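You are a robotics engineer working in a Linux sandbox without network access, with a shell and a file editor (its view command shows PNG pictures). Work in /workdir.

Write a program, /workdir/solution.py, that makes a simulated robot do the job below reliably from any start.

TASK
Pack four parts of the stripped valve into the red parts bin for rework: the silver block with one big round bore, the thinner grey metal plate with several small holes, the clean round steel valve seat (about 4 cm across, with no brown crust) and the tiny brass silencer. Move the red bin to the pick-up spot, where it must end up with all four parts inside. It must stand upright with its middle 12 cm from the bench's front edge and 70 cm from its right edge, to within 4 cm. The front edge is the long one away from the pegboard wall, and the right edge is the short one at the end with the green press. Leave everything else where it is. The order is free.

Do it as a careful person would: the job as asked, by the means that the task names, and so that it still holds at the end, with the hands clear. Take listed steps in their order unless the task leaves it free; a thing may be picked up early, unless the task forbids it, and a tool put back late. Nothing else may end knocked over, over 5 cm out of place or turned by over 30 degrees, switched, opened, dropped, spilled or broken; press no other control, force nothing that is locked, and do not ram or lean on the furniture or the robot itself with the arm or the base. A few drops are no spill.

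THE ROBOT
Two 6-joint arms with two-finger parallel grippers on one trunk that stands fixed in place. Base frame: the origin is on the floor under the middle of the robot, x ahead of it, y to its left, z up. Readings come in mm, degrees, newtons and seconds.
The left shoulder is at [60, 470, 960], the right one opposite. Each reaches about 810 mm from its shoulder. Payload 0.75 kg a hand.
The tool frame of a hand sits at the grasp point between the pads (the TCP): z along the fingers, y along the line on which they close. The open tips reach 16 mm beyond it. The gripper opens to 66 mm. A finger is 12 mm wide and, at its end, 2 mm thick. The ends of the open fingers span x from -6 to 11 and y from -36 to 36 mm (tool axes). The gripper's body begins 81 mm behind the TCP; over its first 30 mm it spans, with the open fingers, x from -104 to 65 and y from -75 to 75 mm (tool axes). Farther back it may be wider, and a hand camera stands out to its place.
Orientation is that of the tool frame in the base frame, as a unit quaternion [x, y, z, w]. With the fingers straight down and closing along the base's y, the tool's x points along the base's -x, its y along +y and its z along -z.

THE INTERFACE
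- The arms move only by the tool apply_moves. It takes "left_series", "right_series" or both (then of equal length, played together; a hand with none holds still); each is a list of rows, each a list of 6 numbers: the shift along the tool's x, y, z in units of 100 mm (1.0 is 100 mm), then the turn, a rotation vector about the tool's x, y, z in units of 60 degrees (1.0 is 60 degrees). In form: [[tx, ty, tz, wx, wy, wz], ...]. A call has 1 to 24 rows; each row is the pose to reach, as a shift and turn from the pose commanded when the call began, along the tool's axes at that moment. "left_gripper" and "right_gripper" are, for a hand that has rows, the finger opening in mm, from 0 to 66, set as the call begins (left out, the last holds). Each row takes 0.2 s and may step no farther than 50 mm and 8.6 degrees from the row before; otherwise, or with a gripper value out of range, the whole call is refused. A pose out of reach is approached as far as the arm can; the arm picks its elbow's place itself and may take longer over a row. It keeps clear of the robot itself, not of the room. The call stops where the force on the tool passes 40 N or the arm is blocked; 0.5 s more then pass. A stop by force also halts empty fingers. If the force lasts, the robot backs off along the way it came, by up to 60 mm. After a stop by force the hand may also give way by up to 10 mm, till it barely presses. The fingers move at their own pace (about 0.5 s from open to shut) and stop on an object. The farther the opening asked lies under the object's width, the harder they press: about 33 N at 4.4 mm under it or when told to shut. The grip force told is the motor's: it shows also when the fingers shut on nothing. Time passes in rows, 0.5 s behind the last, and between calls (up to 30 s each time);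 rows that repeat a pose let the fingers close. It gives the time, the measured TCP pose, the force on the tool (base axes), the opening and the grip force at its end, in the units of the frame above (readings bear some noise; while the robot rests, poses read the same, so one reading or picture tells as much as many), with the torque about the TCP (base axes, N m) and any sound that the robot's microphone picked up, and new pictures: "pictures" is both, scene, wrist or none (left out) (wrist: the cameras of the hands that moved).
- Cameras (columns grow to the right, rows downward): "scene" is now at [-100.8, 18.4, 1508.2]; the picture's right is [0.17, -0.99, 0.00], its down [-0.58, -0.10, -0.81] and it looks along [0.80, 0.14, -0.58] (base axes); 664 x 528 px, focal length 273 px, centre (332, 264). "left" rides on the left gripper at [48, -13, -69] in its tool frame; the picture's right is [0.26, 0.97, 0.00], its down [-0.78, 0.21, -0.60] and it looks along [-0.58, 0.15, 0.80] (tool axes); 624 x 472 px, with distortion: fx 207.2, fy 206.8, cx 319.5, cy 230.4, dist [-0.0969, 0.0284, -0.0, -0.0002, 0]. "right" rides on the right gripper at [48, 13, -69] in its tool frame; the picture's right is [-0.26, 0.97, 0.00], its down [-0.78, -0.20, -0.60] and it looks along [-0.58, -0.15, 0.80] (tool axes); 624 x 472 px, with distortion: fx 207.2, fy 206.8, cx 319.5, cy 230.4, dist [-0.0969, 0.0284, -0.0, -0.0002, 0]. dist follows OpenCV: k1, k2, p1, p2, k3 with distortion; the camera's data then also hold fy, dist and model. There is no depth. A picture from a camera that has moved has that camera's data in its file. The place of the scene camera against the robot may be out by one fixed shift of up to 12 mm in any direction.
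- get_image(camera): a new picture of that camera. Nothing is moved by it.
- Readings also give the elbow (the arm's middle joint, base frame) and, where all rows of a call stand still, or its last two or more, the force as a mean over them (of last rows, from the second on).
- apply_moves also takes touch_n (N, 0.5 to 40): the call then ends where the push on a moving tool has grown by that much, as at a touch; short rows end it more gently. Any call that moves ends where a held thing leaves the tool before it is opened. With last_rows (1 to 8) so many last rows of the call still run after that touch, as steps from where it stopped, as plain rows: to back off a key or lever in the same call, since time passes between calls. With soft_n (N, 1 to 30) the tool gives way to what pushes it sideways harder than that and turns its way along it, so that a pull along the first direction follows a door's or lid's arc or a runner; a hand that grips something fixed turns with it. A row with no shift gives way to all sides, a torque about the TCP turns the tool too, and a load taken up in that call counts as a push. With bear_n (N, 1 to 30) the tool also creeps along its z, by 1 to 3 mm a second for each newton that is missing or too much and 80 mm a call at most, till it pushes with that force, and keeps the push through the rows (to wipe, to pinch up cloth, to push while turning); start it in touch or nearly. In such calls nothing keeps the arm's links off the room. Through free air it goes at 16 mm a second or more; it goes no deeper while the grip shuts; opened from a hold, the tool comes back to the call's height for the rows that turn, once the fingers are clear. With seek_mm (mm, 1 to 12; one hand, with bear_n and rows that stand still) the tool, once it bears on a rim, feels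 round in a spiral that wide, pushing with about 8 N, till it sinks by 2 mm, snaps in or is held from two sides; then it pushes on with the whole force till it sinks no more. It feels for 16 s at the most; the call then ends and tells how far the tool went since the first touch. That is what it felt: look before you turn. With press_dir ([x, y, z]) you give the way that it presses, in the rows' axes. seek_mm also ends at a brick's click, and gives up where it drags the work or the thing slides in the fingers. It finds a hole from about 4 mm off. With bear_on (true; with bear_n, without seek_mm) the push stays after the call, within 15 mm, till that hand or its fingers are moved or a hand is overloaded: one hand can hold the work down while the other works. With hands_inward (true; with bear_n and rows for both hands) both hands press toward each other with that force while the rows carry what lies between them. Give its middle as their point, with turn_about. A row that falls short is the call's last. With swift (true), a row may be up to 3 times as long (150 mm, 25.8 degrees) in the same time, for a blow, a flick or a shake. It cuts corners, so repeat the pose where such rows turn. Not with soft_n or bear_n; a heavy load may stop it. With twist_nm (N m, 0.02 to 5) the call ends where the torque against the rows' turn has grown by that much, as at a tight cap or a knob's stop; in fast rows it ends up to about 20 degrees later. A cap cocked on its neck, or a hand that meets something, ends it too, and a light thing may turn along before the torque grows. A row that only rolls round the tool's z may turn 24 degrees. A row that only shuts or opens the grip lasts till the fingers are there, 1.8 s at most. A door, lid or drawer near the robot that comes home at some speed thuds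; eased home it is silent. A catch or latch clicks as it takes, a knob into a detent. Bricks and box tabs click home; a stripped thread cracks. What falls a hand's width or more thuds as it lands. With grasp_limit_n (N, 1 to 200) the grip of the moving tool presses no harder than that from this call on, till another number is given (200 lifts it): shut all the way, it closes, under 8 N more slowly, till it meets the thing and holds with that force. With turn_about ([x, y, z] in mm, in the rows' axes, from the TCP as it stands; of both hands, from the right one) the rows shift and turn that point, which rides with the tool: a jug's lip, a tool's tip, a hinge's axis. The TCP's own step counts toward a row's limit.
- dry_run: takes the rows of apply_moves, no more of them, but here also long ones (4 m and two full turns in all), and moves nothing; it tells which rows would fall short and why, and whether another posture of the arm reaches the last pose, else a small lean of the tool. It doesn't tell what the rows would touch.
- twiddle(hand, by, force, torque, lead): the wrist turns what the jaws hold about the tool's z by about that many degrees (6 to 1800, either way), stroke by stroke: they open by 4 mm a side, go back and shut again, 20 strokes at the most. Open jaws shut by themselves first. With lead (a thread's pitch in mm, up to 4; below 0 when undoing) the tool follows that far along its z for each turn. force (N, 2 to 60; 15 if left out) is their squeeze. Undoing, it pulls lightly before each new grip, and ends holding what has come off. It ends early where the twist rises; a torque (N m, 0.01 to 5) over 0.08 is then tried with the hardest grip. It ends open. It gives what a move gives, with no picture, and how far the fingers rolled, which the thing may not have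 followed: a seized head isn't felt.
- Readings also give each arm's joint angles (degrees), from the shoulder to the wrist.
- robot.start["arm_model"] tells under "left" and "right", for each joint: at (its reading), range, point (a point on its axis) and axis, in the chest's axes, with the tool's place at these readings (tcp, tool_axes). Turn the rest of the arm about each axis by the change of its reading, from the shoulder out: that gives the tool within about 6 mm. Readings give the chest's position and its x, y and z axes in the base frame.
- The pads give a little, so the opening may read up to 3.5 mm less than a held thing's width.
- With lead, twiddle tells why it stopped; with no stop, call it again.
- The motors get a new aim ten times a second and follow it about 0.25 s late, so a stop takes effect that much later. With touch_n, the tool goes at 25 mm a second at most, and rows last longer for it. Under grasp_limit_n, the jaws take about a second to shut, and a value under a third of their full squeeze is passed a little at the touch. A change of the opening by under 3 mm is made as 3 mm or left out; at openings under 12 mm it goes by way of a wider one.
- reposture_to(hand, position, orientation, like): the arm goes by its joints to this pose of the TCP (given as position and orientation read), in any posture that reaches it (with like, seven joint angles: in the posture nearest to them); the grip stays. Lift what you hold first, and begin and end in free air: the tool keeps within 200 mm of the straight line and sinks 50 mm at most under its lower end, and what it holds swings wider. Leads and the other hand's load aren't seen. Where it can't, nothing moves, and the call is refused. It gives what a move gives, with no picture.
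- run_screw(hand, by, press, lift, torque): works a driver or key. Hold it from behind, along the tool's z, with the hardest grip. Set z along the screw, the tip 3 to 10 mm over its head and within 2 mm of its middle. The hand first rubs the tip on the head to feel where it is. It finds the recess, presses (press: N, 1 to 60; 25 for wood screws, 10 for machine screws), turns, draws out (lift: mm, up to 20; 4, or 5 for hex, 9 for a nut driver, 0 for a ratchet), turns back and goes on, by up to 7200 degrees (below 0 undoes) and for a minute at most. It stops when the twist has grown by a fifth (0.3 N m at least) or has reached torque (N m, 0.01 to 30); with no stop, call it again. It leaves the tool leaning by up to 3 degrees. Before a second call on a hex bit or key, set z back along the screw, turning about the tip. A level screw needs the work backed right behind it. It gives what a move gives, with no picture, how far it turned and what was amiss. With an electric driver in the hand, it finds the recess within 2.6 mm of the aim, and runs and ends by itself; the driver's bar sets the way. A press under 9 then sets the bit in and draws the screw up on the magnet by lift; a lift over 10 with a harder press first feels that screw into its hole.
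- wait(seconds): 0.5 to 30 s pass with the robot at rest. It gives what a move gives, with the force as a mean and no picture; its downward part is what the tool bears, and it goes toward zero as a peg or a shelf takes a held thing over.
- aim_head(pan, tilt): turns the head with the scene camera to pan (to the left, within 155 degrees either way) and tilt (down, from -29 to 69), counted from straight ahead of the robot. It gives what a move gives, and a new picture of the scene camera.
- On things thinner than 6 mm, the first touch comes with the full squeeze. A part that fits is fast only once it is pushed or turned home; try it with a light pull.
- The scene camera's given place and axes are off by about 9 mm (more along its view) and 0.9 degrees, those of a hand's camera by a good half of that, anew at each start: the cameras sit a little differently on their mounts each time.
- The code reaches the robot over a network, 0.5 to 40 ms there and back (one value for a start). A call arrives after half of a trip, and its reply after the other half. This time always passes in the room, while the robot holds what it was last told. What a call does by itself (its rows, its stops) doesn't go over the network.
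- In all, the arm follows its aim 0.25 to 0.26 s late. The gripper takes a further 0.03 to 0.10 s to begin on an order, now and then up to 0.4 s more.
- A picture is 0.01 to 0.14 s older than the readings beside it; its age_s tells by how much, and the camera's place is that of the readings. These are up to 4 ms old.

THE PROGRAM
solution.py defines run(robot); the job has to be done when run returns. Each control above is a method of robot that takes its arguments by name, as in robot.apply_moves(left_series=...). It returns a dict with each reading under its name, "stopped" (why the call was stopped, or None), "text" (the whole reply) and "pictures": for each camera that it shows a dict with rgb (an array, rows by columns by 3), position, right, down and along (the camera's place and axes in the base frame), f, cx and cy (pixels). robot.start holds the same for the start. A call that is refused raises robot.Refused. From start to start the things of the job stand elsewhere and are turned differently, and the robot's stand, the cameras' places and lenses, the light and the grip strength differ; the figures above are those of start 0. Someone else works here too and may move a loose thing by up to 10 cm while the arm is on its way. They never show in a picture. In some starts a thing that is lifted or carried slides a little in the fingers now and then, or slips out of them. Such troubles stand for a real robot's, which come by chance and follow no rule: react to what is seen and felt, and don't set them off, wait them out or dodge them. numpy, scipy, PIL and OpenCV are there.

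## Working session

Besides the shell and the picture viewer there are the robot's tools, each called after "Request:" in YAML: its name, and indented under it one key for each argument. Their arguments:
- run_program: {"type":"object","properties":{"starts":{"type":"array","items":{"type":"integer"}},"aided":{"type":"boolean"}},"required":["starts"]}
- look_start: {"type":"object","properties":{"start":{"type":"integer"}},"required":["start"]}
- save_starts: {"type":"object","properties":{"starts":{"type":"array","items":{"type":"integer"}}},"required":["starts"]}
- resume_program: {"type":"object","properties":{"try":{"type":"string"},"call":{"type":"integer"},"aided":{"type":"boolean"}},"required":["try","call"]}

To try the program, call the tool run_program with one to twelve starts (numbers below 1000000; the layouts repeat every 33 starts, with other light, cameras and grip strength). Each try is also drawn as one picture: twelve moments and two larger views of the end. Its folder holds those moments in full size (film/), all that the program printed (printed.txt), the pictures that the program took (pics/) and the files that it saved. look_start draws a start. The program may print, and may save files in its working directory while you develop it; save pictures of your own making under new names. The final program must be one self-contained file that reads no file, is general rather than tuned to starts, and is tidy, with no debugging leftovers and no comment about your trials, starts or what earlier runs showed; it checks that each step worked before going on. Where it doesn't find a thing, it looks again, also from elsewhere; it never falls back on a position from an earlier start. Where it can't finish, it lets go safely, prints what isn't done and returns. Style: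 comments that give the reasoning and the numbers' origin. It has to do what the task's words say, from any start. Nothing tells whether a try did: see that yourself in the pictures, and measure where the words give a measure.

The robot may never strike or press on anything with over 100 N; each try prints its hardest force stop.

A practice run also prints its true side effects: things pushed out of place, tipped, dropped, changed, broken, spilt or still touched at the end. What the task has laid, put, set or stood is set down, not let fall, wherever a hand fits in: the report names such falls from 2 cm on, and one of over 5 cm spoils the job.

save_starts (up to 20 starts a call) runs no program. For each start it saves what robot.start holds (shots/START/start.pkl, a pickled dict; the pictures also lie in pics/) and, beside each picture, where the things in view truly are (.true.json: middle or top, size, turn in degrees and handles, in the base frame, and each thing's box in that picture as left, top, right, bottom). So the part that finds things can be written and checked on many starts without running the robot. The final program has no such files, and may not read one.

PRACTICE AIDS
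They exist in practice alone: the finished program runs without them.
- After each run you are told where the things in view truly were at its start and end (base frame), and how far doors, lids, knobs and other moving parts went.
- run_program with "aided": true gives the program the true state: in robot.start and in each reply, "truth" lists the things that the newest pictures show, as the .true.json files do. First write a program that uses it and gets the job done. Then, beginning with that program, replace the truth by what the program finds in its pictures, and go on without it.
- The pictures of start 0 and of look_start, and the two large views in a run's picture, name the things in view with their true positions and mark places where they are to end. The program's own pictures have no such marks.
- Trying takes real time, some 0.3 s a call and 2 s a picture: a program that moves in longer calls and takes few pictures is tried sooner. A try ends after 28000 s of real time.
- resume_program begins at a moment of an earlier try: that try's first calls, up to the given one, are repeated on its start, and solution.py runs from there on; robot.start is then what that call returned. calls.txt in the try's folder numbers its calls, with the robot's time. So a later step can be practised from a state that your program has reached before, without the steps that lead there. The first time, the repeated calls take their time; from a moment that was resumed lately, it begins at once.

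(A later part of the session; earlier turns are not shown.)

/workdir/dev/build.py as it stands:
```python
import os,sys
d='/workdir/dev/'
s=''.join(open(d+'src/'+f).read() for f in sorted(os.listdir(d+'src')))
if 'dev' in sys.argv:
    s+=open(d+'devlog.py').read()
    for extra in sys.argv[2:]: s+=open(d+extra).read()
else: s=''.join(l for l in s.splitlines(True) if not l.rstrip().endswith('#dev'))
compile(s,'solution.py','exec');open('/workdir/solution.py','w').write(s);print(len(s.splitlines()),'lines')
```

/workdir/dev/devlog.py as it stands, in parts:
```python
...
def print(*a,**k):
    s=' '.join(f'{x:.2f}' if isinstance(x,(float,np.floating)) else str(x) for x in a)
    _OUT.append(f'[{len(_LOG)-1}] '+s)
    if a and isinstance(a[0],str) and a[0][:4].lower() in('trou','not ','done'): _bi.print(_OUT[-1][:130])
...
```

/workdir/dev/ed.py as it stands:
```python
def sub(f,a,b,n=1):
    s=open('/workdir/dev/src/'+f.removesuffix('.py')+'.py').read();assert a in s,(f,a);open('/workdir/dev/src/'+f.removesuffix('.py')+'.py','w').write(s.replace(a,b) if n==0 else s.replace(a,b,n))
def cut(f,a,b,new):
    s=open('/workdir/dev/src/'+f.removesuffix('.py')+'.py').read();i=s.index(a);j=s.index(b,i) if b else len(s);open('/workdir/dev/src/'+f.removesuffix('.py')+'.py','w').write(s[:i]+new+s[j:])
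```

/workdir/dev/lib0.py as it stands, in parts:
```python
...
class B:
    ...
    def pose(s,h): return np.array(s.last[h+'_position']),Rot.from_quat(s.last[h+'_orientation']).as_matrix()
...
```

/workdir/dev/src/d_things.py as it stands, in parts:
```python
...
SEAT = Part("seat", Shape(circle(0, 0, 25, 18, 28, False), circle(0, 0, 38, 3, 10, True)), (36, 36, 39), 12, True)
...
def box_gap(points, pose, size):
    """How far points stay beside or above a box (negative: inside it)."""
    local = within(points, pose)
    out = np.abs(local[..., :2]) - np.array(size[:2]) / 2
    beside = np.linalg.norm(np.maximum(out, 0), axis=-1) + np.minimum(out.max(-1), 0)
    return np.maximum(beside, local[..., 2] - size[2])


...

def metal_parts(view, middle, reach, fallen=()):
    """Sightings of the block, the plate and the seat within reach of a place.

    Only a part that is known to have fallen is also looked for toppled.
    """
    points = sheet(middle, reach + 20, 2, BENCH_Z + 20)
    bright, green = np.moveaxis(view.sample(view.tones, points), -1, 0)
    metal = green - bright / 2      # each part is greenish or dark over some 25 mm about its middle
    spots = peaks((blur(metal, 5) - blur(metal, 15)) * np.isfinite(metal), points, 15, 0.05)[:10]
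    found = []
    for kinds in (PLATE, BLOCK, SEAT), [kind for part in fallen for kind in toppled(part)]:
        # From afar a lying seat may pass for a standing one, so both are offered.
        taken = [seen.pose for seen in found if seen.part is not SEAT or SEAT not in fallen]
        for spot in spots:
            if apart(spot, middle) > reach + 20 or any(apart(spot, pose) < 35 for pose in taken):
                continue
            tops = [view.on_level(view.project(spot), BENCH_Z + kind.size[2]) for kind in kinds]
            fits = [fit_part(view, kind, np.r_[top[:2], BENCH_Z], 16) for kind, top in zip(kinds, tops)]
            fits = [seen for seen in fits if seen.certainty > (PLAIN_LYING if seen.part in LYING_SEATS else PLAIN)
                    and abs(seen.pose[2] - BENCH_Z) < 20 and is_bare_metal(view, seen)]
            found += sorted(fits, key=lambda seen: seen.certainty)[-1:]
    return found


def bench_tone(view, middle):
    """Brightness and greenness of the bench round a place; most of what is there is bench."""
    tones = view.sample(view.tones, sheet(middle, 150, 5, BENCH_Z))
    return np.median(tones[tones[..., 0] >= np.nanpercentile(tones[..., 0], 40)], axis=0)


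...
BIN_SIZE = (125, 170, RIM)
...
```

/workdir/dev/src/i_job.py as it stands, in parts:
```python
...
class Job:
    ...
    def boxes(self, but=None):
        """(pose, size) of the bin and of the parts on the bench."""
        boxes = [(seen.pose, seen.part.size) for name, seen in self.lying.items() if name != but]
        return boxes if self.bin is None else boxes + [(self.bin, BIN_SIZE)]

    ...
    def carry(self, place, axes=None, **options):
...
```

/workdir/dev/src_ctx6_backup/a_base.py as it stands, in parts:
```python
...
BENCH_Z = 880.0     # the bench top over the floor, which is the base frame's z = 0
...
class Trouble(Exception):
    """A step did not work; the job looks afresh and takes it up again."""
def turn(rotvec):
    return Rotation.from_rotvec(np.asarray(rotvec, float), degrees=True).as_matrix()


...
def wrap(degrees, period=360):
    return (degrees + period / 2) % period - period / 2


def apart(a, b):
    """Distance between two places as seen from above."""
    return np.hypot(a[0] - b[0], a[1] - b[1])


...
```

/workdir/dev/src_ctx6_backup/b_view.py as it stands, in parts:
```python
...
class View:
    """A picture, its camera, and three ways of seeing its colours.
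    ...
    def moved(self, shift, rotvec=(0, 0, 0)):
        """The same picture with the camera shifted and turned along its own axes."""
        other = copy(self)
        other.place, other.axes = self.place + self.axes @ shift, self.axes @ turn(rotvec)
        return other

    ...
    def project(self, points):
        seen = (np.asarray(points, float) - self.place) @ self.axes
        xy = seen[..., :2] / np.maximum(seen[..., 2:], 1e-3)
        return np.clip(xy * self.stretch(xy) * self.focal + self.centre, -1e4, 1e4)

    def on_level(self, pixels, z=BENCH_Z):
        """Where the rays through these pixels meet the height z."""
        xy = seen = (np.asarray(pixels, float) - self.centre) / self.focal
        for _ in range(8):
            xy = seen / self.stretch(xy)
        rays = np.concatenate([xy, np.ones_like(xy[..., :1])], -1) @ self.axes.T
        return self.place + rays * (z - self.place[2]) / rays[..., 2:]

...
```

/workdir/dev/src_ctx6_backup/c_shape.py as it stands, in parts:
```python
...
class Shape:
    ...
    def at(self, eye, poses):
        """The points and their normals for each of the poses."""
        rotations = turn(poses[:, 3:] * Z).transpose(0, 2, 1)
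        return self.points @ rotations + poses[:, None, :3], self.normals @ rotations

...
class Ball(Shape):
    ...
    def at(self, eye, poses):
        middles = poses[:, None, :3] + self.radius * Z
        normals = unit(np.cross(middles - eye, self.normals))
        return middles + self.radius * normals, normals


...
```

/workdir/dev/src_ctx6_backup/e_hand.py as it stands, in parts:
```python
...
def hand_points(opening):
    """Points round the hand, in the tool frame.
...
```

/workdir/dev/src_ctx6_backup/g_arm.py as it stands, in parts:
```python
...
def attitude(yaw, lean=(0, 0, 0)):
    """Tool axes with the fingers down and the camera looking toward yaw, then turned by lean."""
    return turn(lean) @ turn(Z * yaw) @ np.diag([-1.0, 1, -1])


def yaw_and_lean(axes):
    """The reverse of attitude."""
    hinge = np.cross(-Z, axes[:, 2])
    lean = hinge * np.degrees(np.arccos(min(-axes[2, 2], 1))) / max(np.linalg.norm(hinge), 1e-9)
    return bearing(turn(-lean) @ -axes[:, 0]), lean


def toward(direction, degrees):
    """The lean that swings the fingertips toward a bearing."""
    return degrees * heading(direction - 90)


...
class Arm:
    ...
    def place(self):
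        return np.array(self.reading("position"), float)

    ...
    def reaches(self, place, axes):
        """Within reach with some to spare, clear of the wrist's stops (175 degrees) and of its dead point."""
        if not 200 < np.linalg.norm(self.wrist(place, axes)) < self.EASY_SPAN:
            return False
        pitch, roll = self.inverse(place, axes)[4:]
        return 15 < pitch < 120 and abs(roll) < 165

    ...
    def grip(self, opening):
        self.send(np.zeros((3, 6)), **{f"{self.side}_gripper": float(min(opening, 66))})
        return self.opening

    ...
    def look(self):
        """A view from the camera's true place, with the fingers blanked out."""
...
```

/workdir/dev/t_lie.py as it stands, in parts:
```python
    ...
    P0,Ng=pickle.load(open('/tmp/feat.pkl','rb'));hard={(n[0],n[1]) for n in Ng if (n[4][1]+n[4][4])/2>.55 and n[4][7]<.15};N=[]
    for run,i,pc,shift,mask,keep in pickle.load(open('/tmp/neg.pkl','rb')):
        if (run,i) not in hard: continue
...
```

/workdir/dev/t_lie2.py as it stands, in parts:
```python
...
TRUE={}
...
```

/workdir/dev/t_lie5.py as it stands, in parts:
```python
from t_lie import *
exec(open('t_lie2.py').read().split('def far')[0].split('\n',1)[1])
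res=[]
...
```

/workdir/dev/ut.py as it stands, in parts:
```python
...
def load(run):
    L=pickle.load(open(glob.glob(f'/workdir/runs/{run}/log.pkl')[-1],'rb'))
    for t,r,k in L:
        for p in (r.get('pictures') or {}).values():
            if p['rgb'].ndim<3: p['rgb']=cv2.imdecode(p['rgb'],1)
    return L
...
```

View /workdir/v/a.png

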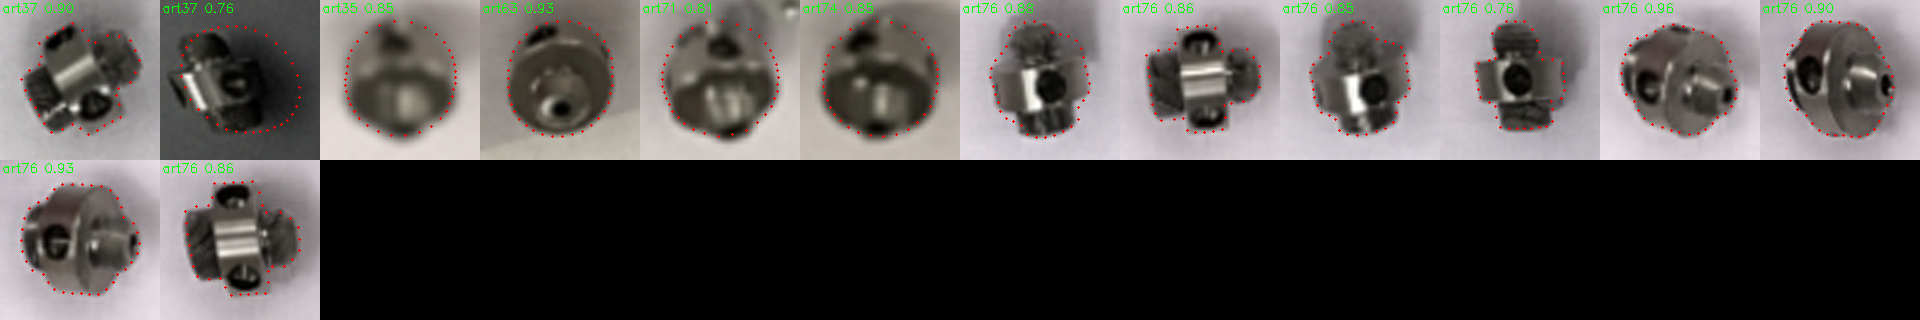

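```bash
cd /workdir/dev; cat > t_lie6.py <<'E'
from t_lie import *
import collections
exec(open('t_lie2.py').read().split('def far')[0].split('\n',1)[1])
src=open('src/d_things.py').read();src=src[src.index('def metal_parts'):src.index('def bench_tone')]
old=metal_parts
exec(src.replace('BENCH_Z + kind.size[2]','BENCH_Z + kind.look.points[:, 2].mean()'))
res=[]
for i,(run,n,tag,v,c,yaw) in enumerate(D):
    if i in skip or 'sight' in tag: continue
    S=metal_parts(v,c+[30,-20,0],170,[SEAT])
    S=sorted([s for s in S if s.part.name=='seat'],key=lambda s:-s.certainty)
    hit=[s for s in S if apart(s.pose,c)<30];bad=[s for s in S if apart(s.pose,c)>=30]
    res.append('miss' if not hit else 'stand' if hit[0].part is SEAT else 'lie' if abs(wrap(hit[0].pose[3]-TRUE[i],180))<25 else 'yaw')
    if res[-1]!='lie' or bad: print(i,res[-1],[(s.pose,round(s.certainty,2)) for s in bad])
print(collections.Counter(res));del D
cnt=collections.Counter()
for run,i,pc,shift,mask,keep in pickle.load(open('/tmp/neg.pkl','rb'))[1::2]:
    pc['rgb']=cv2.imdecode(pc['rgb'],1);v=View(pc).moved(shift);m=np.unpackbits(mask)[:v.red.size].reshape(v.red.shape)>0
    v.log[m]=v.tones[m]=v.red[m]=np.nan
    mid=v.on_level(np.array([330.,150.]))
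    a,b=({s.part.name for s in f(v,mid,170)} for f in (old,metal_parts))
    for n in a&b: cnt[n,'both']+=1
    for n in a-b: cnt[n,'old']+=1
    for n in b-a: cnt[n,'new']+=1
print(sorted(cnt.items()))
E
time timeout 570 python t_lie6.py
```

```text
13 stand []
54 miss []
60 stand []
Counter({'lie': 40, 'stand': 2, 'miss': 1})
[(('block', 'both'), 16), (('plate', 'both'), 50), (('plate', 'new'), 1), (('plate', 'old'), 1), (('seat', 'both'), 29), (('seat', 'new'), 5), (('seat', 'old'), 1)]
real	5m29.967s
user	4m49.830s
sys	0m50.311s
```

```bash
cd /workdir/dev; python - <<'E'
from ed import *
sub('d_things','''            tops = [view.on_level(view.project(spot), BENCH_Z + kind.size[2]) for kind in kinds]
''','''            tops = [view.on_level(view.project(spot), BENCH_Z + kind.look.points[:, 2].mean()) for kind in kinds]
''')
E
cat > x_seat.py <<'E'

LIMIT=30
_ho,_pk0=Job.hand_over,Job.pack
def _drop(job,at,z):
    a=job.arm;rng=job.rng
    for _ in range(80):
        ax=turn(toward(rng.uniform(0,360),rng.uniform(30,48)))@attitude(yaw_and_lean(a.axes)[0]);p=np.r_[at[:2],z]
        pts=hand_points(40)@ax.T+p
        if a.reaches(p,ax) and pts[:,2].min()>895 and box_gap(pts,job.bin,BIN_SIZE).min()>12: break
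    else: return
    job.carry(np.r_[a.place[:2],1010]);job.carry(np.r_[p[:2],1010],ax);job.carry(p,ax)
    job.drops-=1;a.grip(66);raise Trouble('DROP '+job.held.part.name)
def _init(job):
    if not hasattr(job,'rng'): job.rng=np.random.default_rng(int(abs(job.bench.corner[0])*1000));job.drops=4
def _ho2(job):
    _init(job)
    if job.held.part.name=='seat' and job.drops==4:
        c=[job.bench.at(x,y) for x in range(130,190,10) for y in range(950,1200,10)]
        c=max(c,key=lambda s:min(min(box_gap(s,p,z) for p,z in job.boxes()),90)+job.rng.uniform(0,8));_drop(job,c,935)
    _ho(job)
def _pk2(job):
    _init(job)
    if job.held.part.name=='seat' and job.drops>0:
        want=job.rng.uniform(45,100)
        c=[job.bench.at(x,y) for x in range(110,190,10) for y in range(780,1000,5)]
        c=min(c,key=lambda s:abs(box_gap(s,job.bin,BIN_SIZE)-want)+job.rng.uniform(0,5));_drop(job,c,935)
    _pk0(job)
Job.hand_over,Job.pack=_ho2,_pk2
E
python build.py dev x_seat.py; cp -r src src_ctx6_turned
```

```text
1588 lines
```

Request:
run_program:
  starts: [212,213,214,215]
  aided: true

```text
start 212: the program ran to its end; ended at 872 s after 761 calls; force stops 0; side effects: none; picture: runs/027_start212/film.png
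truly, at the start (base frame, mm): valve seat middle [420.0, 142.0, 899.0], turned 118.0 degrees; rework bin top [398.0, -51.0, 884.0], turned -35.0 degrees; brass silencer middle [382.0, -178.0, 886.0], turned -151.0 degrees; cylinder block middle [359.0, 233.0, 894.0], turned -161.0 degrees; manifold plate middle [461.0, 342.0, 888.0], turned 109.0 degrees; rework bin middle [398.0, -51.0, 920.0], turned -35.0 degrees; workbench top top [630.0, 100.0, 880.0], turned -90.0 degrees; dust cap middle [605.0, -205.0, 948.0], turned -86.0 degrees; dispensing valve body middle [604.0, -205.0, 916.0], turned -86.0 degrees
truly, at the end (base frame, mm): valve seat middle [443.0, -215.0, 905.0], turned 173.0 degrees; cylinder block middle [405.0, -238.0, 898.0], turned 59.0 degrees; manifold plate middle [396.0, -288.0, 892.0], turned -121.0 degrees; rework bin middle [417.0, -253.0, 920.0], turned -32.0 degrees; workbench top top [630.0, 100.0, 880.0], turned -90.0 degrees; test record slip middle [375.0, -766.0, 881.0], its own corners [[325.0, -732.0, 880.0], [325.0, -800.0, 880.0], [425.0, -800.0, 880.0], [425.0, -732.0, 880.0]], 100% lying open; test record slip middle [379.0, -838.0, 881.0], its own corners [[329.0, -804.0, 880.0], [329.0, -872.0, 880.0], [429.0, -872.0, 880.0], [429.0, -804.0, 880.0]], 100% lying open; blue rag middle [429.0, -593.0, 881.0], its own corners [[291.0, -476.0, 881.0], [307.0, -714.0, 881.0], [550.0, -702.0, 881.0], [535.0, -464.0, 882.0]], 100% lying open; test record slip middle [375.0, -910.0, 881.0], its own corners [[325.0, -876.0, 880.0], [325.0, -944.0, 881.0], [425.0, -944.0, 880.0], [425.0, -876.0, 880.0]], 100% lying open; ink pad middle [485.0, -795.0, 886.0], turned -88.0 degrees; rubber stamp middle [490.0, -895.0, 918.0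], turned -90.0 degrees
truly, parts that move: vice screw bar turns from 0 (shut) to 200 (open) degrees: 0 at the start, 0 to 0 on the way, 0 at the end; vice jaw slides from 0 (shut) to 80 (open) mm: 0 at the start, 0 to 0 on the way, 0 at the end; parts scale tare button slides from 0 (shut) to 2 (open) mm: -0 at the start, -0 to -0 on the way, -0 at the end; coil tester switch turns from -25 (shut) to 25 (open) degrees: -25 at the start, -25 to -25 on the way, -25 at the end; gland nut turns from 0 (shut) to 360 (open) degrees: 0 at the start, 0 to 0 on the way, 0 at the end; measure button slides from 0 (shut) to 3 (open) mm: -0 at the start, -0 to -0 on the way, -0 at the end; clamp pad slides from 0 (shut) to 3 (open) mm: -0 at the start, -0 to -0 on the way, -0 at the end; clamp bar turns from -3 (shut) to 90 (open) degrees: 82 at the start, 82 to 82 on the way, 82 at the end
[90] Trouble: the fingers did not shut on the silencer as they should
[407] Trouble: DROP seat
[479] Trouble: DROP seat
[576] Trouble: DROP seat
[659] Trouble: DROP seat
[761] Done: the full bin is at the pick-up spot.

start 213: the program ran to its end; ended at 874 s after 705 calls; force stops 0; side effects: none; picture: runs/027_start213/film.png
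truly, at the start (base frame, mm): valve seat middle [492.0, 132.0, 899.0], turned -60.0 degrees; rework bin top [336.0, -55.0, 884.0], turned -101.0 degrees; cylinder block middle [413.0, 86.0, 894.0], turned 123.0 degrees; manifold plate middle [435.0, 240.0, 888.0], turned -86.0 degrees; rework bin middle [336.0, -55.0, 920.0], turned -101.0 degrees; workbench top top [580.0, 50.0, 880.0], turned -90.0 degrees; dust cap middle [555.0, -255.0, 948.0], turned -86.0 degrees; dispensing valve body middle [554.0, -255.0, 916.0], turned -86.0 degrees; gland nut middle [603.0, 164.0, 891.0], turned to 0.0 degrees (shut 0.0, open 360.0); coil connector middle [609.0, 187.0, 891.0], turned -88.0 degrees
truly, at the end (base frame, mm): valve seat middle [415.0, -314.0, 904.0], turned 95.0 degrees; rework bin top [374.0, -302.0, 884.0], turned -107.0 degrees; cylinder block middle [381.0, -289.0, 898.0], turned -20.0 degrees; manifold plate middle [334.0, -292.0, 892.0], turned 163.0 degrees; rework bin middle [374.0, -302.0, 920.0], turned -107.0 degrees; workbench top top [580.0, 50.0, 880.0], turned -90.0 degrees; test record slip middle [325.0, -816.0, 881.0], its own corners [[275.0, -782.0, 880.0], [275.0, -850.0, 880.0], [375.0, -850.0, 880.0], [375.0, -782.0, 880.0]], 100% lying open; blue rag middle [379.0, -643.0, 881.0], its own corners [[241.0, -526.0, 881.0], [257.0, -764.0, 881.0], [500.0, -752.0, 881.0], [485.0, -514.0, 882.0]], 100% lying open; test record slip middle [329.0, -888.0, 881.0], its own corners [[279.0, -854.0, 880.0], [279.0, -922.0, 880.0], [379.0, -922.0, 880.0], [379.0, -854.0, 880.0]], 100% lying open; ink pad middle [435.0, -845.0, 886.0], turned -88.0 degrees; test record slip middle [325.0, -960.0, 881.0], its own corners [[275.0, -926.0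, 880.0], [275.0, -994.0, 881.0], [375.0, -994.0, 880.0], [375.0, -926.0, 880.0]], 100% lying open; rubber stamp middle [440.0, -945.0, 918.0], turned -90.0 degrees; bronze bush middle [545.0, -780.0, 912.0], slid to 0.0 (shut 0.0, open 10.0); stem guide block middle [545.0, -780.0, 895.0], turned -82.0 degrees; cross screwdriver middle [555.0, -620.0, 895.0], turned 86.0 degrees; solenoid coil middle [540.0, 525.0, 895.0], turned -80.0 degrees
truly, parts that move: gland nut turns from 0 (shut) to 360 (open) degrees: 0 at the start, 0 to 0 on the way, 0 at the end; parts scale tare button slides from 0 (shut) to 2 (open) mm: -0 at the start, -0 to -0 on the way, -0 at the end; bronze bush slides from 0 (shut) to 10 (open) mm: 0 at the start, 0 to 0 on the way, 0 at the end; coil tester switch turns from -25 (shut) to 25 (open) degrees: -25 at the start, -25 to -25 on the way, -25 at the end; vice jaw slides from 0 (shut) to 80 (open) mm: 0 at the start, 0 to 0 on the way, 0 at the end; vice screw bar turns from 0 (shut) to 200 (open) degrees: 0 at the start, 0 to 0 on the way, 0 at the end; tester power switch turns from -25 (shut) to 25 (open) degrees: -25 at the start, -25 to -25 on the way, -25 at the end; clamp pad slides from 0 (shut) to 3 (open) mm: -0 at the start, -0 to -0 on the way, -0 at the end
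[31] Trouble: the bin is no longer under the hand
[191] Trouble: stopped in row 4 (right hand): the held thing left the tool; the commanded pose is now the measured one
[273] Trouble: stopped in row 8 (left hand): the held thing left the tool; the commanded pose is now the measured one
[304] Trouble: stopped in row 11 (left hand): the held thing left the tool; the commanded pose is now the measured one
[394] Trouble: DROP seat
[476] Trouble: DROP seat
[514] Trouble: DROP seat
[560] Trouble: DROP seat
[705] Done: the full bin is at the pick-up spot.

start 214: the program ran to its end; ended at 804 s after 650 calls; force stops 0; side effects: none; picture: runs/027_start214/film.png
truly, at the start (base frame, mm): valve seat middle [504.0, 254.0, 899.0], turned 78.0 degrees; rework bin top [319.0, -13.0, 884.0], turned 3.0 degrees; brass silencer middle [325.0, -153.0, 886.0], turned -72.0 degrees; cylinder block middle [434.0, 204.0, 894.0], turned -100.0 degrees; manifold plate middle [449.0, 330.0, 888.0], turned -151.0 degrees; rework bin middle [319.0, -13.0, 920.0], turned 3.0 degrees; workbench top top [580.0, 100.0, 880.0], turned -90.0 degrees; dust cap middle [555.0, -205.0, 948.0], turned -86.0 degrees; dispensing valve body middle [554.0, -205.0, 916.0], turned -86.0 degrees; gland nut middle [603.0, 214.0, 891.0], turned to 0.0 degrees (shut 0.0, open 360.0); coil connector middle [609.0, 237.0, 891.0], turned -88.0 degrees; grease brush middle [600.0, 335.0, 883.0], turned 2.0 degrees; coil tester switch middle [528.0, 475.0, 892.0], turned to -25.0 degrees (shut -25.0, open 25.0); dust cap middle [650.0, -210.0, 948.0], turned -97.0 degrees; solenoid valve middle [665.0, 233.0, 891.0], turned -88.0 degrees
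truly, at the end (base frame, mm): valve seat middle [366.0, -210.0, 902.0], turned 0.0 degrees; cylinder block middle [339.0, -255.0, 898.0], turned 90.0 degrees; manifold plate middle [362.0, -305.0, 892.0], turned 98.0 degrees; rework bin middle [360.0, -258.0, 920.0], turned 1.0 degrees; workbench top top [580.0, 100.0, 880.0], turned -90.0 degrees; test record slip middle [325.0, -766.0, 881.0], its own corners [[275.0, -732.0, 880.0], [275.0, -800.0, 880.0], [375.0, -800.0, 880.0], [375.0, -732.0, 880.0]], 100% lying open; test record slip middle [329.0, -838.0, 881.0], its own corners [[279.0, -804.0, 880.0], [279.0, -872.0, 880.0], [379.0, -872.0, 880.0], [379.0, -804.0, 880.0]], 100% lying open; blue rag middle [379.0, -593.0, 881.0], its own corners [[241.0, -476.0, 881.0], [257.0, -714.0, 881.0], [500.0, -702.0, 881.0], [485.0, -464.0, 882.0]], 100% lying open; test record slip middle [325.0, -910.0, 881.0], its own corners [[275.0, -876.0, 880.0], [275.0, -944.0, 881.0], [375.0, -944.0, 880.0], [375.0, -876.0, 880.0]], 100% lying open; ink pad middle [435.0, -795.0, 886.0], turned -88.0 degrees; rubber stamp middle [440.0, -895.0, 918.0], turned -90.0 degrees; solenoid coil middle [540.0, 575.0, 895.0], turned -80.0 degrees; stem guide block middle [545.0, -730.0, 895.0], turned -82.0 degrees; stem guide block middle [540.0, -815.0, 895.0], turned -96.0 degrees
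truly, parts that move: gland nut turns from 0 (shut) to 360 (open) degrees: 0 at the start, 0 to 0 on the way, 0 at the end; coil tester switch turns from -25 (shut) to 25 (open) degrees: -25 at the start, -25 to -25 on the way, -25 at the end; vice jaw slides from 0 (shut) to 80 (open) mm: 0 at the start, 0 to 0 on the way, 0 at the end; vice screw bar turns from 0 (shut) to 200 (open) degrees: 0 at the start, 0 to 0 on the way, 0 at the end; parts scale tare button slides from 0 (shut) to 2 (open) mm: -0 at the start, -0 to -0 on the way, -0 at the end; measure button slides from 0 (shut) to 3 (open) mm: -0 at the start, -0 to -0 on the way, -0 at the end; gauge lifting lever turns from 0 (shut) to 48 (open) degrees: -0 at the start, -0 to -0 on the way, -0 at the end; clamp pad slides from 0 (shut) to 3 (open) mm: -0 at the start, -0 to -0 on the way, -0 at the end
[32] Trouble: the silencer is no longer under the hand
[354] Trouble: DROP seat
[430] Trouble: DROP seat
[470] Trouble: DROP seat
[545] Trouble: DROP seat
[650] Done: the full bin is at the pick-up spot.

start 215: the program ran to its end; ended at 805 s after 661 calls; force stops 0; side effects: none; picture: runs/027_start215/film.png
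truly, at the start (base frame, mm): valve seat middle [499.0, 112.0, 899.0], turned 53.0 degrees; rework bin top [367.0, -7.0, 884.0], turned -171.0 degrees; cylinder block middle [420.0, 149.0, 894.0], turned -168.0 degrees; manifold plate middle [351.0, 281.0, 888.0], turned 135.0 degrees; rework bin middle [367.0, -7.0, 920.0], turned -171.0 degrees; workbench top top [580.0, 100.0, 880.0], turned -90.0 degrees; vice jaw middle [260.0, 960.0, 950.0], slid to 0.0 (shut 0.0, open 80.0); dust cap middle [555.0, -205.0, 948.0], turned -86.0 degrees; vice screw bar middle [185.0, 960.0, 926.0], turned to 0.0 degrees (shut 0.0, open 200.0); parts scale tare button middle [529.0, 705.0, 899.0], slid to -0.0 (shut 0.0, open 2.0); dispensing valve body middle [554.0, -205.0, 916.0], turned -86.0 degrees; solenoid coil middle [540.0, 575.0, 895.0], turned -80.0 degrees; coil tester switch middle [528.0, 475.0, 892.0], turned to -25.0 degrees (shut -25.0, open 25.0); solenoid coil middle [595.0, 580.0, 895.0], turned -98.0 degrees; dust cap middle [650.0, -210.0, 948.0], turned -97.0 degrees
truly, at the end (base frame, mm): valve seat middle [371.0, -286.0, 902.0], turned -169.0 degrees; rework bin top [368.0, -240.0, 884.0], turned -169.0 degrees; brass silencer middle [342.0, -248.0, 890.0], turned -140.0 degrees; cylinder block middle [388.0, -241.0, 898.0], turned 101.0 degrees; manifold plate middle [359.0, -200.0, 892.0], turned -76.0 degrees; rework bin middle [368.0, -240.0, 920.0], turned -169.0 degrees; workbench top top [580.0, 100.0, 880.0], turned -90.0 degrees; test record slip middle [325.0, -766.0, 881.0], its own corners [[275.0, -732.0, 880.0], [275.0, -800.0, 880.0], [375.0, -800.0, 880.0], [375.0, -732.0, 880.0]], 100% lying open; test record slip middle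 [329.0, -838.0, 881.0], its own corners [[279.0, -804.0, 880.0], [279.0, -872.0, 880.0], [379.0, -872.0, 880.0], [379.0, -804.0, 880.0]], 100% lying open; blue rag middle [379.0, -593.0, 881.0], its own corners [[241.0, -476.0, 881.0], [257.0, -714.0, 881.0], [500.0, -702.0, 881.0], [485.0, -464.0, 882.0]], 100% lying open; test record slip middle [325.0, -910.0, 881.0], its own corners [[275.0, -876.0, 880.0], [275.0, -944.0, 881.0], [375.0, -944.0, 880.0], [375.0, -876.0, 880.0]], 100% lying open; ink pad middle [435.0, -795.0, 886.0], turned -88.0 degrees; rubber stamp middle [440.0, -895.0, 918.0], turned -90.0 degrees; solenoid coil middle [540.0, 575.0, 895.0], turned -80.0 degrees; stem guide block middle [545.0, -730.0, 895.0], turned -82.0 degrees
truly, parts that move: vice jaw slides from 0 (shut) to 80 (open) mm: 0 at the start, 0 to 0 on the way, 0 at the end; vice screw bar turns from 0 (shut) to 200 (open) degrees: 0 at the start, 0 to 0 on the way, 0 at the end; parts scale tare button slides from 0 (shut) to 2 (open) mm: -0 at the start, -0 to -0 on the way, -0 at the end; coil tester switch turns from -25 (shut) to 25 (open) degrees: -25 at the start, -25 to -25 on the way, -25 at the end; bronze bush slides from 0 (shut) to 10 (open) mm: 0 at the start, 0 to 0 on the way, 0 at the end; gland nut turns from 0 (shut) to 360 (open) degrees: 0 at the start, 0 to 0 on the way, 0 at the end; measure button slides from 0 (shut) to 3 (open) mm: -0 at the start, -0 to -0 on the way, -0 at the end; clamp pad slides from 0 (shut) to 3 (open) mm: -0 at the start, -0 to -0 on the way, -0 at the end
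[228] Trouble: the block is no longer under the hand
[362] Trouble: DROP seat
[369] Trouble: there is no way to get the fingers round the seat
[395] Trouble: the seat has slid in the fingers
[436] Trouble: DROP seat
[481] Trouble: the fingers met something beside the seat
[559] Trouble: DROP seat
[599] Trouble: DROP seat
[661] Done: the full bin is at the pick-up spot.
```

```bash
cd /workdir/dev && python build.py && cd .. && wc -l solution.py && awk 'length>120' solution.py; grep -n "#dev\|truth" solution.py; ls runs | tail -20
```

```text
1514 lines
1514 solution.py
024_start76
024_start99
025_start119
025_start120
026_start200
026_start201
026_start202
026_start203
026_start204
026_start205
026_start206
026_start207
026_start208
026_start209
026_start210
026_start211
027_start212
027_start213
027_start214
027_start215
```

```bash
cd /workdir && diff dev/clean_v1.py solution.py
```

```text
153d152
<     slack = 0.0     # how far the true edges may lie from the outlines
166c165
<         across = np.minimum(max(gap, self.slack), self.room)[:, None] * normals
---
>         across = np.minimum(gap, self.room)[:, None] * normals
191c190
<         gap = max(1.6 * np.linalg.norm(pose[:3] - view.place) / view.focal[0], 1.5, self.slack)
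---
>         gap = max(1.6 * np.linalg.norm(pose[:3] - view.place) / view.focal[0], 1.5)
198,199c197
<         darker, less_green = step(5 * normals).T    # outside against inside
<         metal = ((less_green < -0.07) | (darker < -0.08))[~self.dark]   # a glint is white, but brighter than the bench
---
>         metal = self.is_metal(*-step(5 * normals).T)[~self.dark]
203,210c201,218
< 
< class Ball(Shape):
<     """The silhouette of something that is roughly round from every side."""
<     slack = 3.5
< 
<     def __init__(self, radius):
<         super().__init__(circle(0, 0, radius, radius, 36, False))
<         self.radius = radius
---
>     def is_metal(self, brighter, greener):
>         """Judged by the inside against the outside. A glint is white, but brighter than the bench."""
>         return (greener > 0.07) | (brighter > 0.08)
> 
> 
> class Turned(Shape):
>     """The silhouette of a stack of cylinders (radius, from, to) that lies with its axis tilted toward y."""
> 
>     def __init__(self, cylinders, tilt):
>         self.cylinders, self.axis = cylinders, turn(-X * tilt)[:, 2]
>         self.height = self.extents(self.axis[None], -Z[None]).max()
>         super().__init__(circle(0, 0, self.height, self.height, 36, False))
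> 
>     def extents(self, axes, normals):
>         """How far each cylinder reaches along each normal, for each direction of the axis."""
>         along = axes @ normals.T
>         across = np.sqrt(np.maximum((normals ** 2).sum(1) - along ** 2, 0))
>         return np.array([r * across + np.maximum(start * along, end * along) for r, start, end in self.cylinders])
213,215c221,231
<         middles = poses[:, None, :3] + self.radius * Z
<         normals = unit(np.cross(middles - eye, self.normals))
<         return middles + self.radius * normals, normals
---
>         """Cast from eye onto the level of the middle: the outermost cylinder's nearest tangent in each direction."""
>         yaws, index = np.unique(poses[:, 3], return_inverse=True)
>         ways, ray = self.normals, poses[:, :3].mean(0) + self.height * Z - eye
>         tangents = self.extents(turn(yaws[:, None] * Z) @ self.axis, ways - np.outer(ways @ ray / ray[2], Z))
>         spans = tangents[:, :, None] / np.maximum(ways @ ways.T, 1e-3)      # cylinder, yaw, direction, tangent
>         spans = np.take_along_axis(spans, spans.min(3).argmax(0)[None, ..., None], 0)[0]
>         return poses[:, None, :3] + self.height * Z + spans.min(2)[index, :, None] * ways, ways[spans.argmin(2)[index]]
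> 
>     def is_metal(self, brighter, greener):
>         """Round faces mirror the red bin, so only their darkness counts: 0.6 and more in the median."""
>         return brighter < -0.3
251,252c267,271
< # After a fall the seat rests at any of five tilts, but it is 35 to 43 mm across whichever way it is taken.
< TILTED_SEAT = Part("seat", Ball(18.5), (38, 38, 38), 12, True)
---
> # After a fall the seat lies on its disc's rim like a wheel, or leans on its stub or its nipple.
> # Whichever it is, the disc's middle is 19 mm high and the fingers can take it across its 36 mm.
> # Its stub, disc, nipple and the nipple's tip, each half a mm under size, as so dark a thing shows in a picture.
> SEAT_PROFILE = ((11.5, -17.5, 0), (17.5, -7, 7), (8.5, 0, 17.5), (5.5, 0, 20.5))
> LYING_SEATS = [Part("seat", Turned(SEAT_PROFILE, tilt), (36, 40, 38), 12) for tilt in (90, 60, 131)]
257a277
> PLAIN_LYING = 0.73      # a lying seat scores 0.75 to 0.95, and other bare metal up to 0.72 for it
265c285
<         return [TILTED_SEAT]
---
>         return LYING_SEATS[:1]      # its fit tries the other tilts too
297a318,334
> def fit_lying_seat(view, near, reach):
>     """Sighting at the tilt that fits best.
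> 
>     A bare silhouette doesn't tell its distance, so the height is taken as given;
>     so is a known yaw, which a view along the axis doesn't show.
>     """
>     yaws, twists = (near[3] + np.array([0, 180]), [0]) if len(near) > 3 else (range(0, 360, 20), range(0, 360, 10))
>     wide, close = np.arange(-reach, reach + 1, 3), np.arange(-3, 4, 1.5)
>     fits = []
>     for part in LYING_SEATS:
>         pose, _ = part.look.best(view, np.r_[near[:3], 0] + grid(wide, wide, [0], yaws), 3.5)
>         pose, _ = part.look.best(view, pose + grid(close, close, [0], twists), 1.5)
>         fits.append((part, *part.look.best(view, pose + grid(close / 3, close / 3, [0], 2 * close), 1.5)))
>     part, pose, _ = max(fits, key=lambda fit: fit[2])
>     return Sighting(part, pose, part.look.certainty(view, pose))
> 
> 
299a337,338
>     if part in LYING_SEATS:
>         return fit_lying_seat(view, near, reach)
302,304d340
<     if look.slack:      # so rough an outline doesn't tell the distance, so the height is taken as given
<         pose = look.best(view, place + grid(fine, fine, [0], [0]), 2)[0]
<         return Sighting(part, pose, look.certainty(view, pose))
316,320c352,357
< def coloured_share(view, part, pose):
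<     """Share of a part's top that isn't bare metal: a whole valve's red cap, an old seat's brown crust."""
<     top = placed(sheet((0, 0), 13, 1, part.size[2] * 0.7), pose)
<     r, _, b = np.moveaxis(view.sample(view.log, top), -1, 0)
<     return np.mean(r - b - view.warmth > 0.45)
---
> def is_bare_metal(view, seen):
>     """Not a whole valve's red cap or an old seat's brown crust, nor, where only an outline fits, a black coil."""
>     top = placed(sheet((0, 0), 13, 1, seen.part.size[2] * 0.7), seen.pose)
>     r, g, b = np.moveaxis(view.sample(view.log, top), -1, 0)
>     black = bench_tone(view, seen.pose)[0] - (r + g + b) / 3 > 1.25     # steel is 0.9 under the bench, a coil 1.5
>     return np.mean(r - b - view.warmth > 0.45) < 0.15 and (seen.part in PARTS or black.mean() < 0.55)
334c371,372
<         taken = [seen.pose for seen in found]
---
>         # From afar a lying seat may pass for a standing one, so both are offered.
>         taken = [seen.pose for seen in found if seen.part is not SEAT or SEAT not in fallen]
338c376
<             tops = [view.on_level(view.project(spot), BENCH_Z + kind.size[2]) for kind in kinds]
---
>             tops = [view.on_level(view.project(spot), BENCH_Z + kind.look.points[:, 2].mean()) for kind in kinds]
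340,341c378,379
<             fits = [seen for seen in fits if seen.certainty > PLAIN and abs(seen.pose[2] - BENCH_Z) < 20
<                     and coloured_share(view, seen.part, seen.pose) < 0.15]
---
>             fits = [seen for seen in fits if seen.certainty > (PLAIN_LYING if seen.part in LYING_SEATS else PLAIN)
>                     and abs(seen.pose[2] - BENCH_Z) < 20 and is_bare_metal(view, seen)]
1239c1277
<             seen = fit_part(view, TILTED_SEAT, np.r_[pose[:2], BENCH_Z], reach)
---
>             seen = fit_lying_seat(view, np.r_[pose[:2], BENCH_Z], reach)
1440c1478
<         if lost and lost.part in self.missing():
---
>         if lost and lost.part.name not in [*self.packed, *self.lying]:
```

```bash
cd /workdir && cp solution.py dev/clean_v2.py && for s in 212 213 214 215; do echo "== $s"; wc -l runs/027_start$s/out.txt; grep -iv "^ *$" runs/027_start$s/out.txt | grep -i "trouble\|did not\|no way\|slid\|met some\|left the\|drop\|not done\|done" | cut -c1-170 | head -14; done
```

```text
== 212
133 runs/027_start212/out.txt
[90] Trouble: the fingers did not shut on the silencer as they should
[255] slid [ 1.  -0.7 -0.4] 0.64 0.63
[349] slid [ 1.1 -0.6 -0.4] -0.71 0.74
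[407] Trouble: DROP seat
[479] Trouble: DROP seat
[576] Trouble: DROP seat
[659] Trouble: DROP seat
[732] slid [-0.2 -1.1  0. ] 3.00 0.39
[761] Done: the full bin is at the pick-up spot.
== 213
130 runs/027_start213/out.txt
[31] Trouble: the bin is no longer under the hand
[191] Trouble: stopped in row 4 (right hand): the held thing left the tool; the commanded pose is now the measured one
[220] slid [ 0.6 -0.1  2.4] 0.20 0.68
[273] Trouble: stopped in row 8 (left hand): the held thing left the tool; the commanded pose is now the measured one
[304] Trouble: stopped in row 11 (left hand): the held thing left the tool; the commanded pose is now the measured one
[336] slid [0.9 0.6 2.9] -1.00 0.63
[394] Trouble: DROP seat
[476] Trouble: DROP seat
[514] Trouble: DROP seat
[560] Trouble: DROP seat
[636] slid [4.7 0.3 0. ] -6.00 0.25
[705] Done: the full bin is at the pick-up spot.
== 214
114 runs/027_start214/out.txt
[32] Trouble: the silencer is no longer under the hand
[202] slid [ 0.6 -1.3  0. ] -0.40 0.77
[294] slid [ 0.8 -1.4 -0.7] 0.32 0.68
[354] Trouble: DROP seat
[430] Trouble: DROP seat
[470] Trouble: DROP seat
[545] Trouble: DROP seat
[622] slid [ 2.5 -4.5  0. ] -6.00 0.39
[650] Done: the full bin is at the pick-up spot.
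== 215
119 runs/027_start215/out.txt
[188] slid [ 1.2 -0.4 -3.1] 0.14 0.73
[228] Trouble: the block is no longer under the hand
[296] slid [ 0.5 -0.4 -0.2] -0.65 0.64
[362] Trouble: DROP seat
[369] Trouble: there is no way to get the fingers round the seat
[395] Trouble: the seat has slid in the fingers
[436] Trouble: DROP seat
[481] Trouble: the fingers met something beside the seat
[559] Trouble: DROP seat
[599] Trouble: DROP seat
[632] slid [ 2.3 -6.2 -0. ] -6.00 0.40
[661] Done: the full bin is at the pick-up spot.
```

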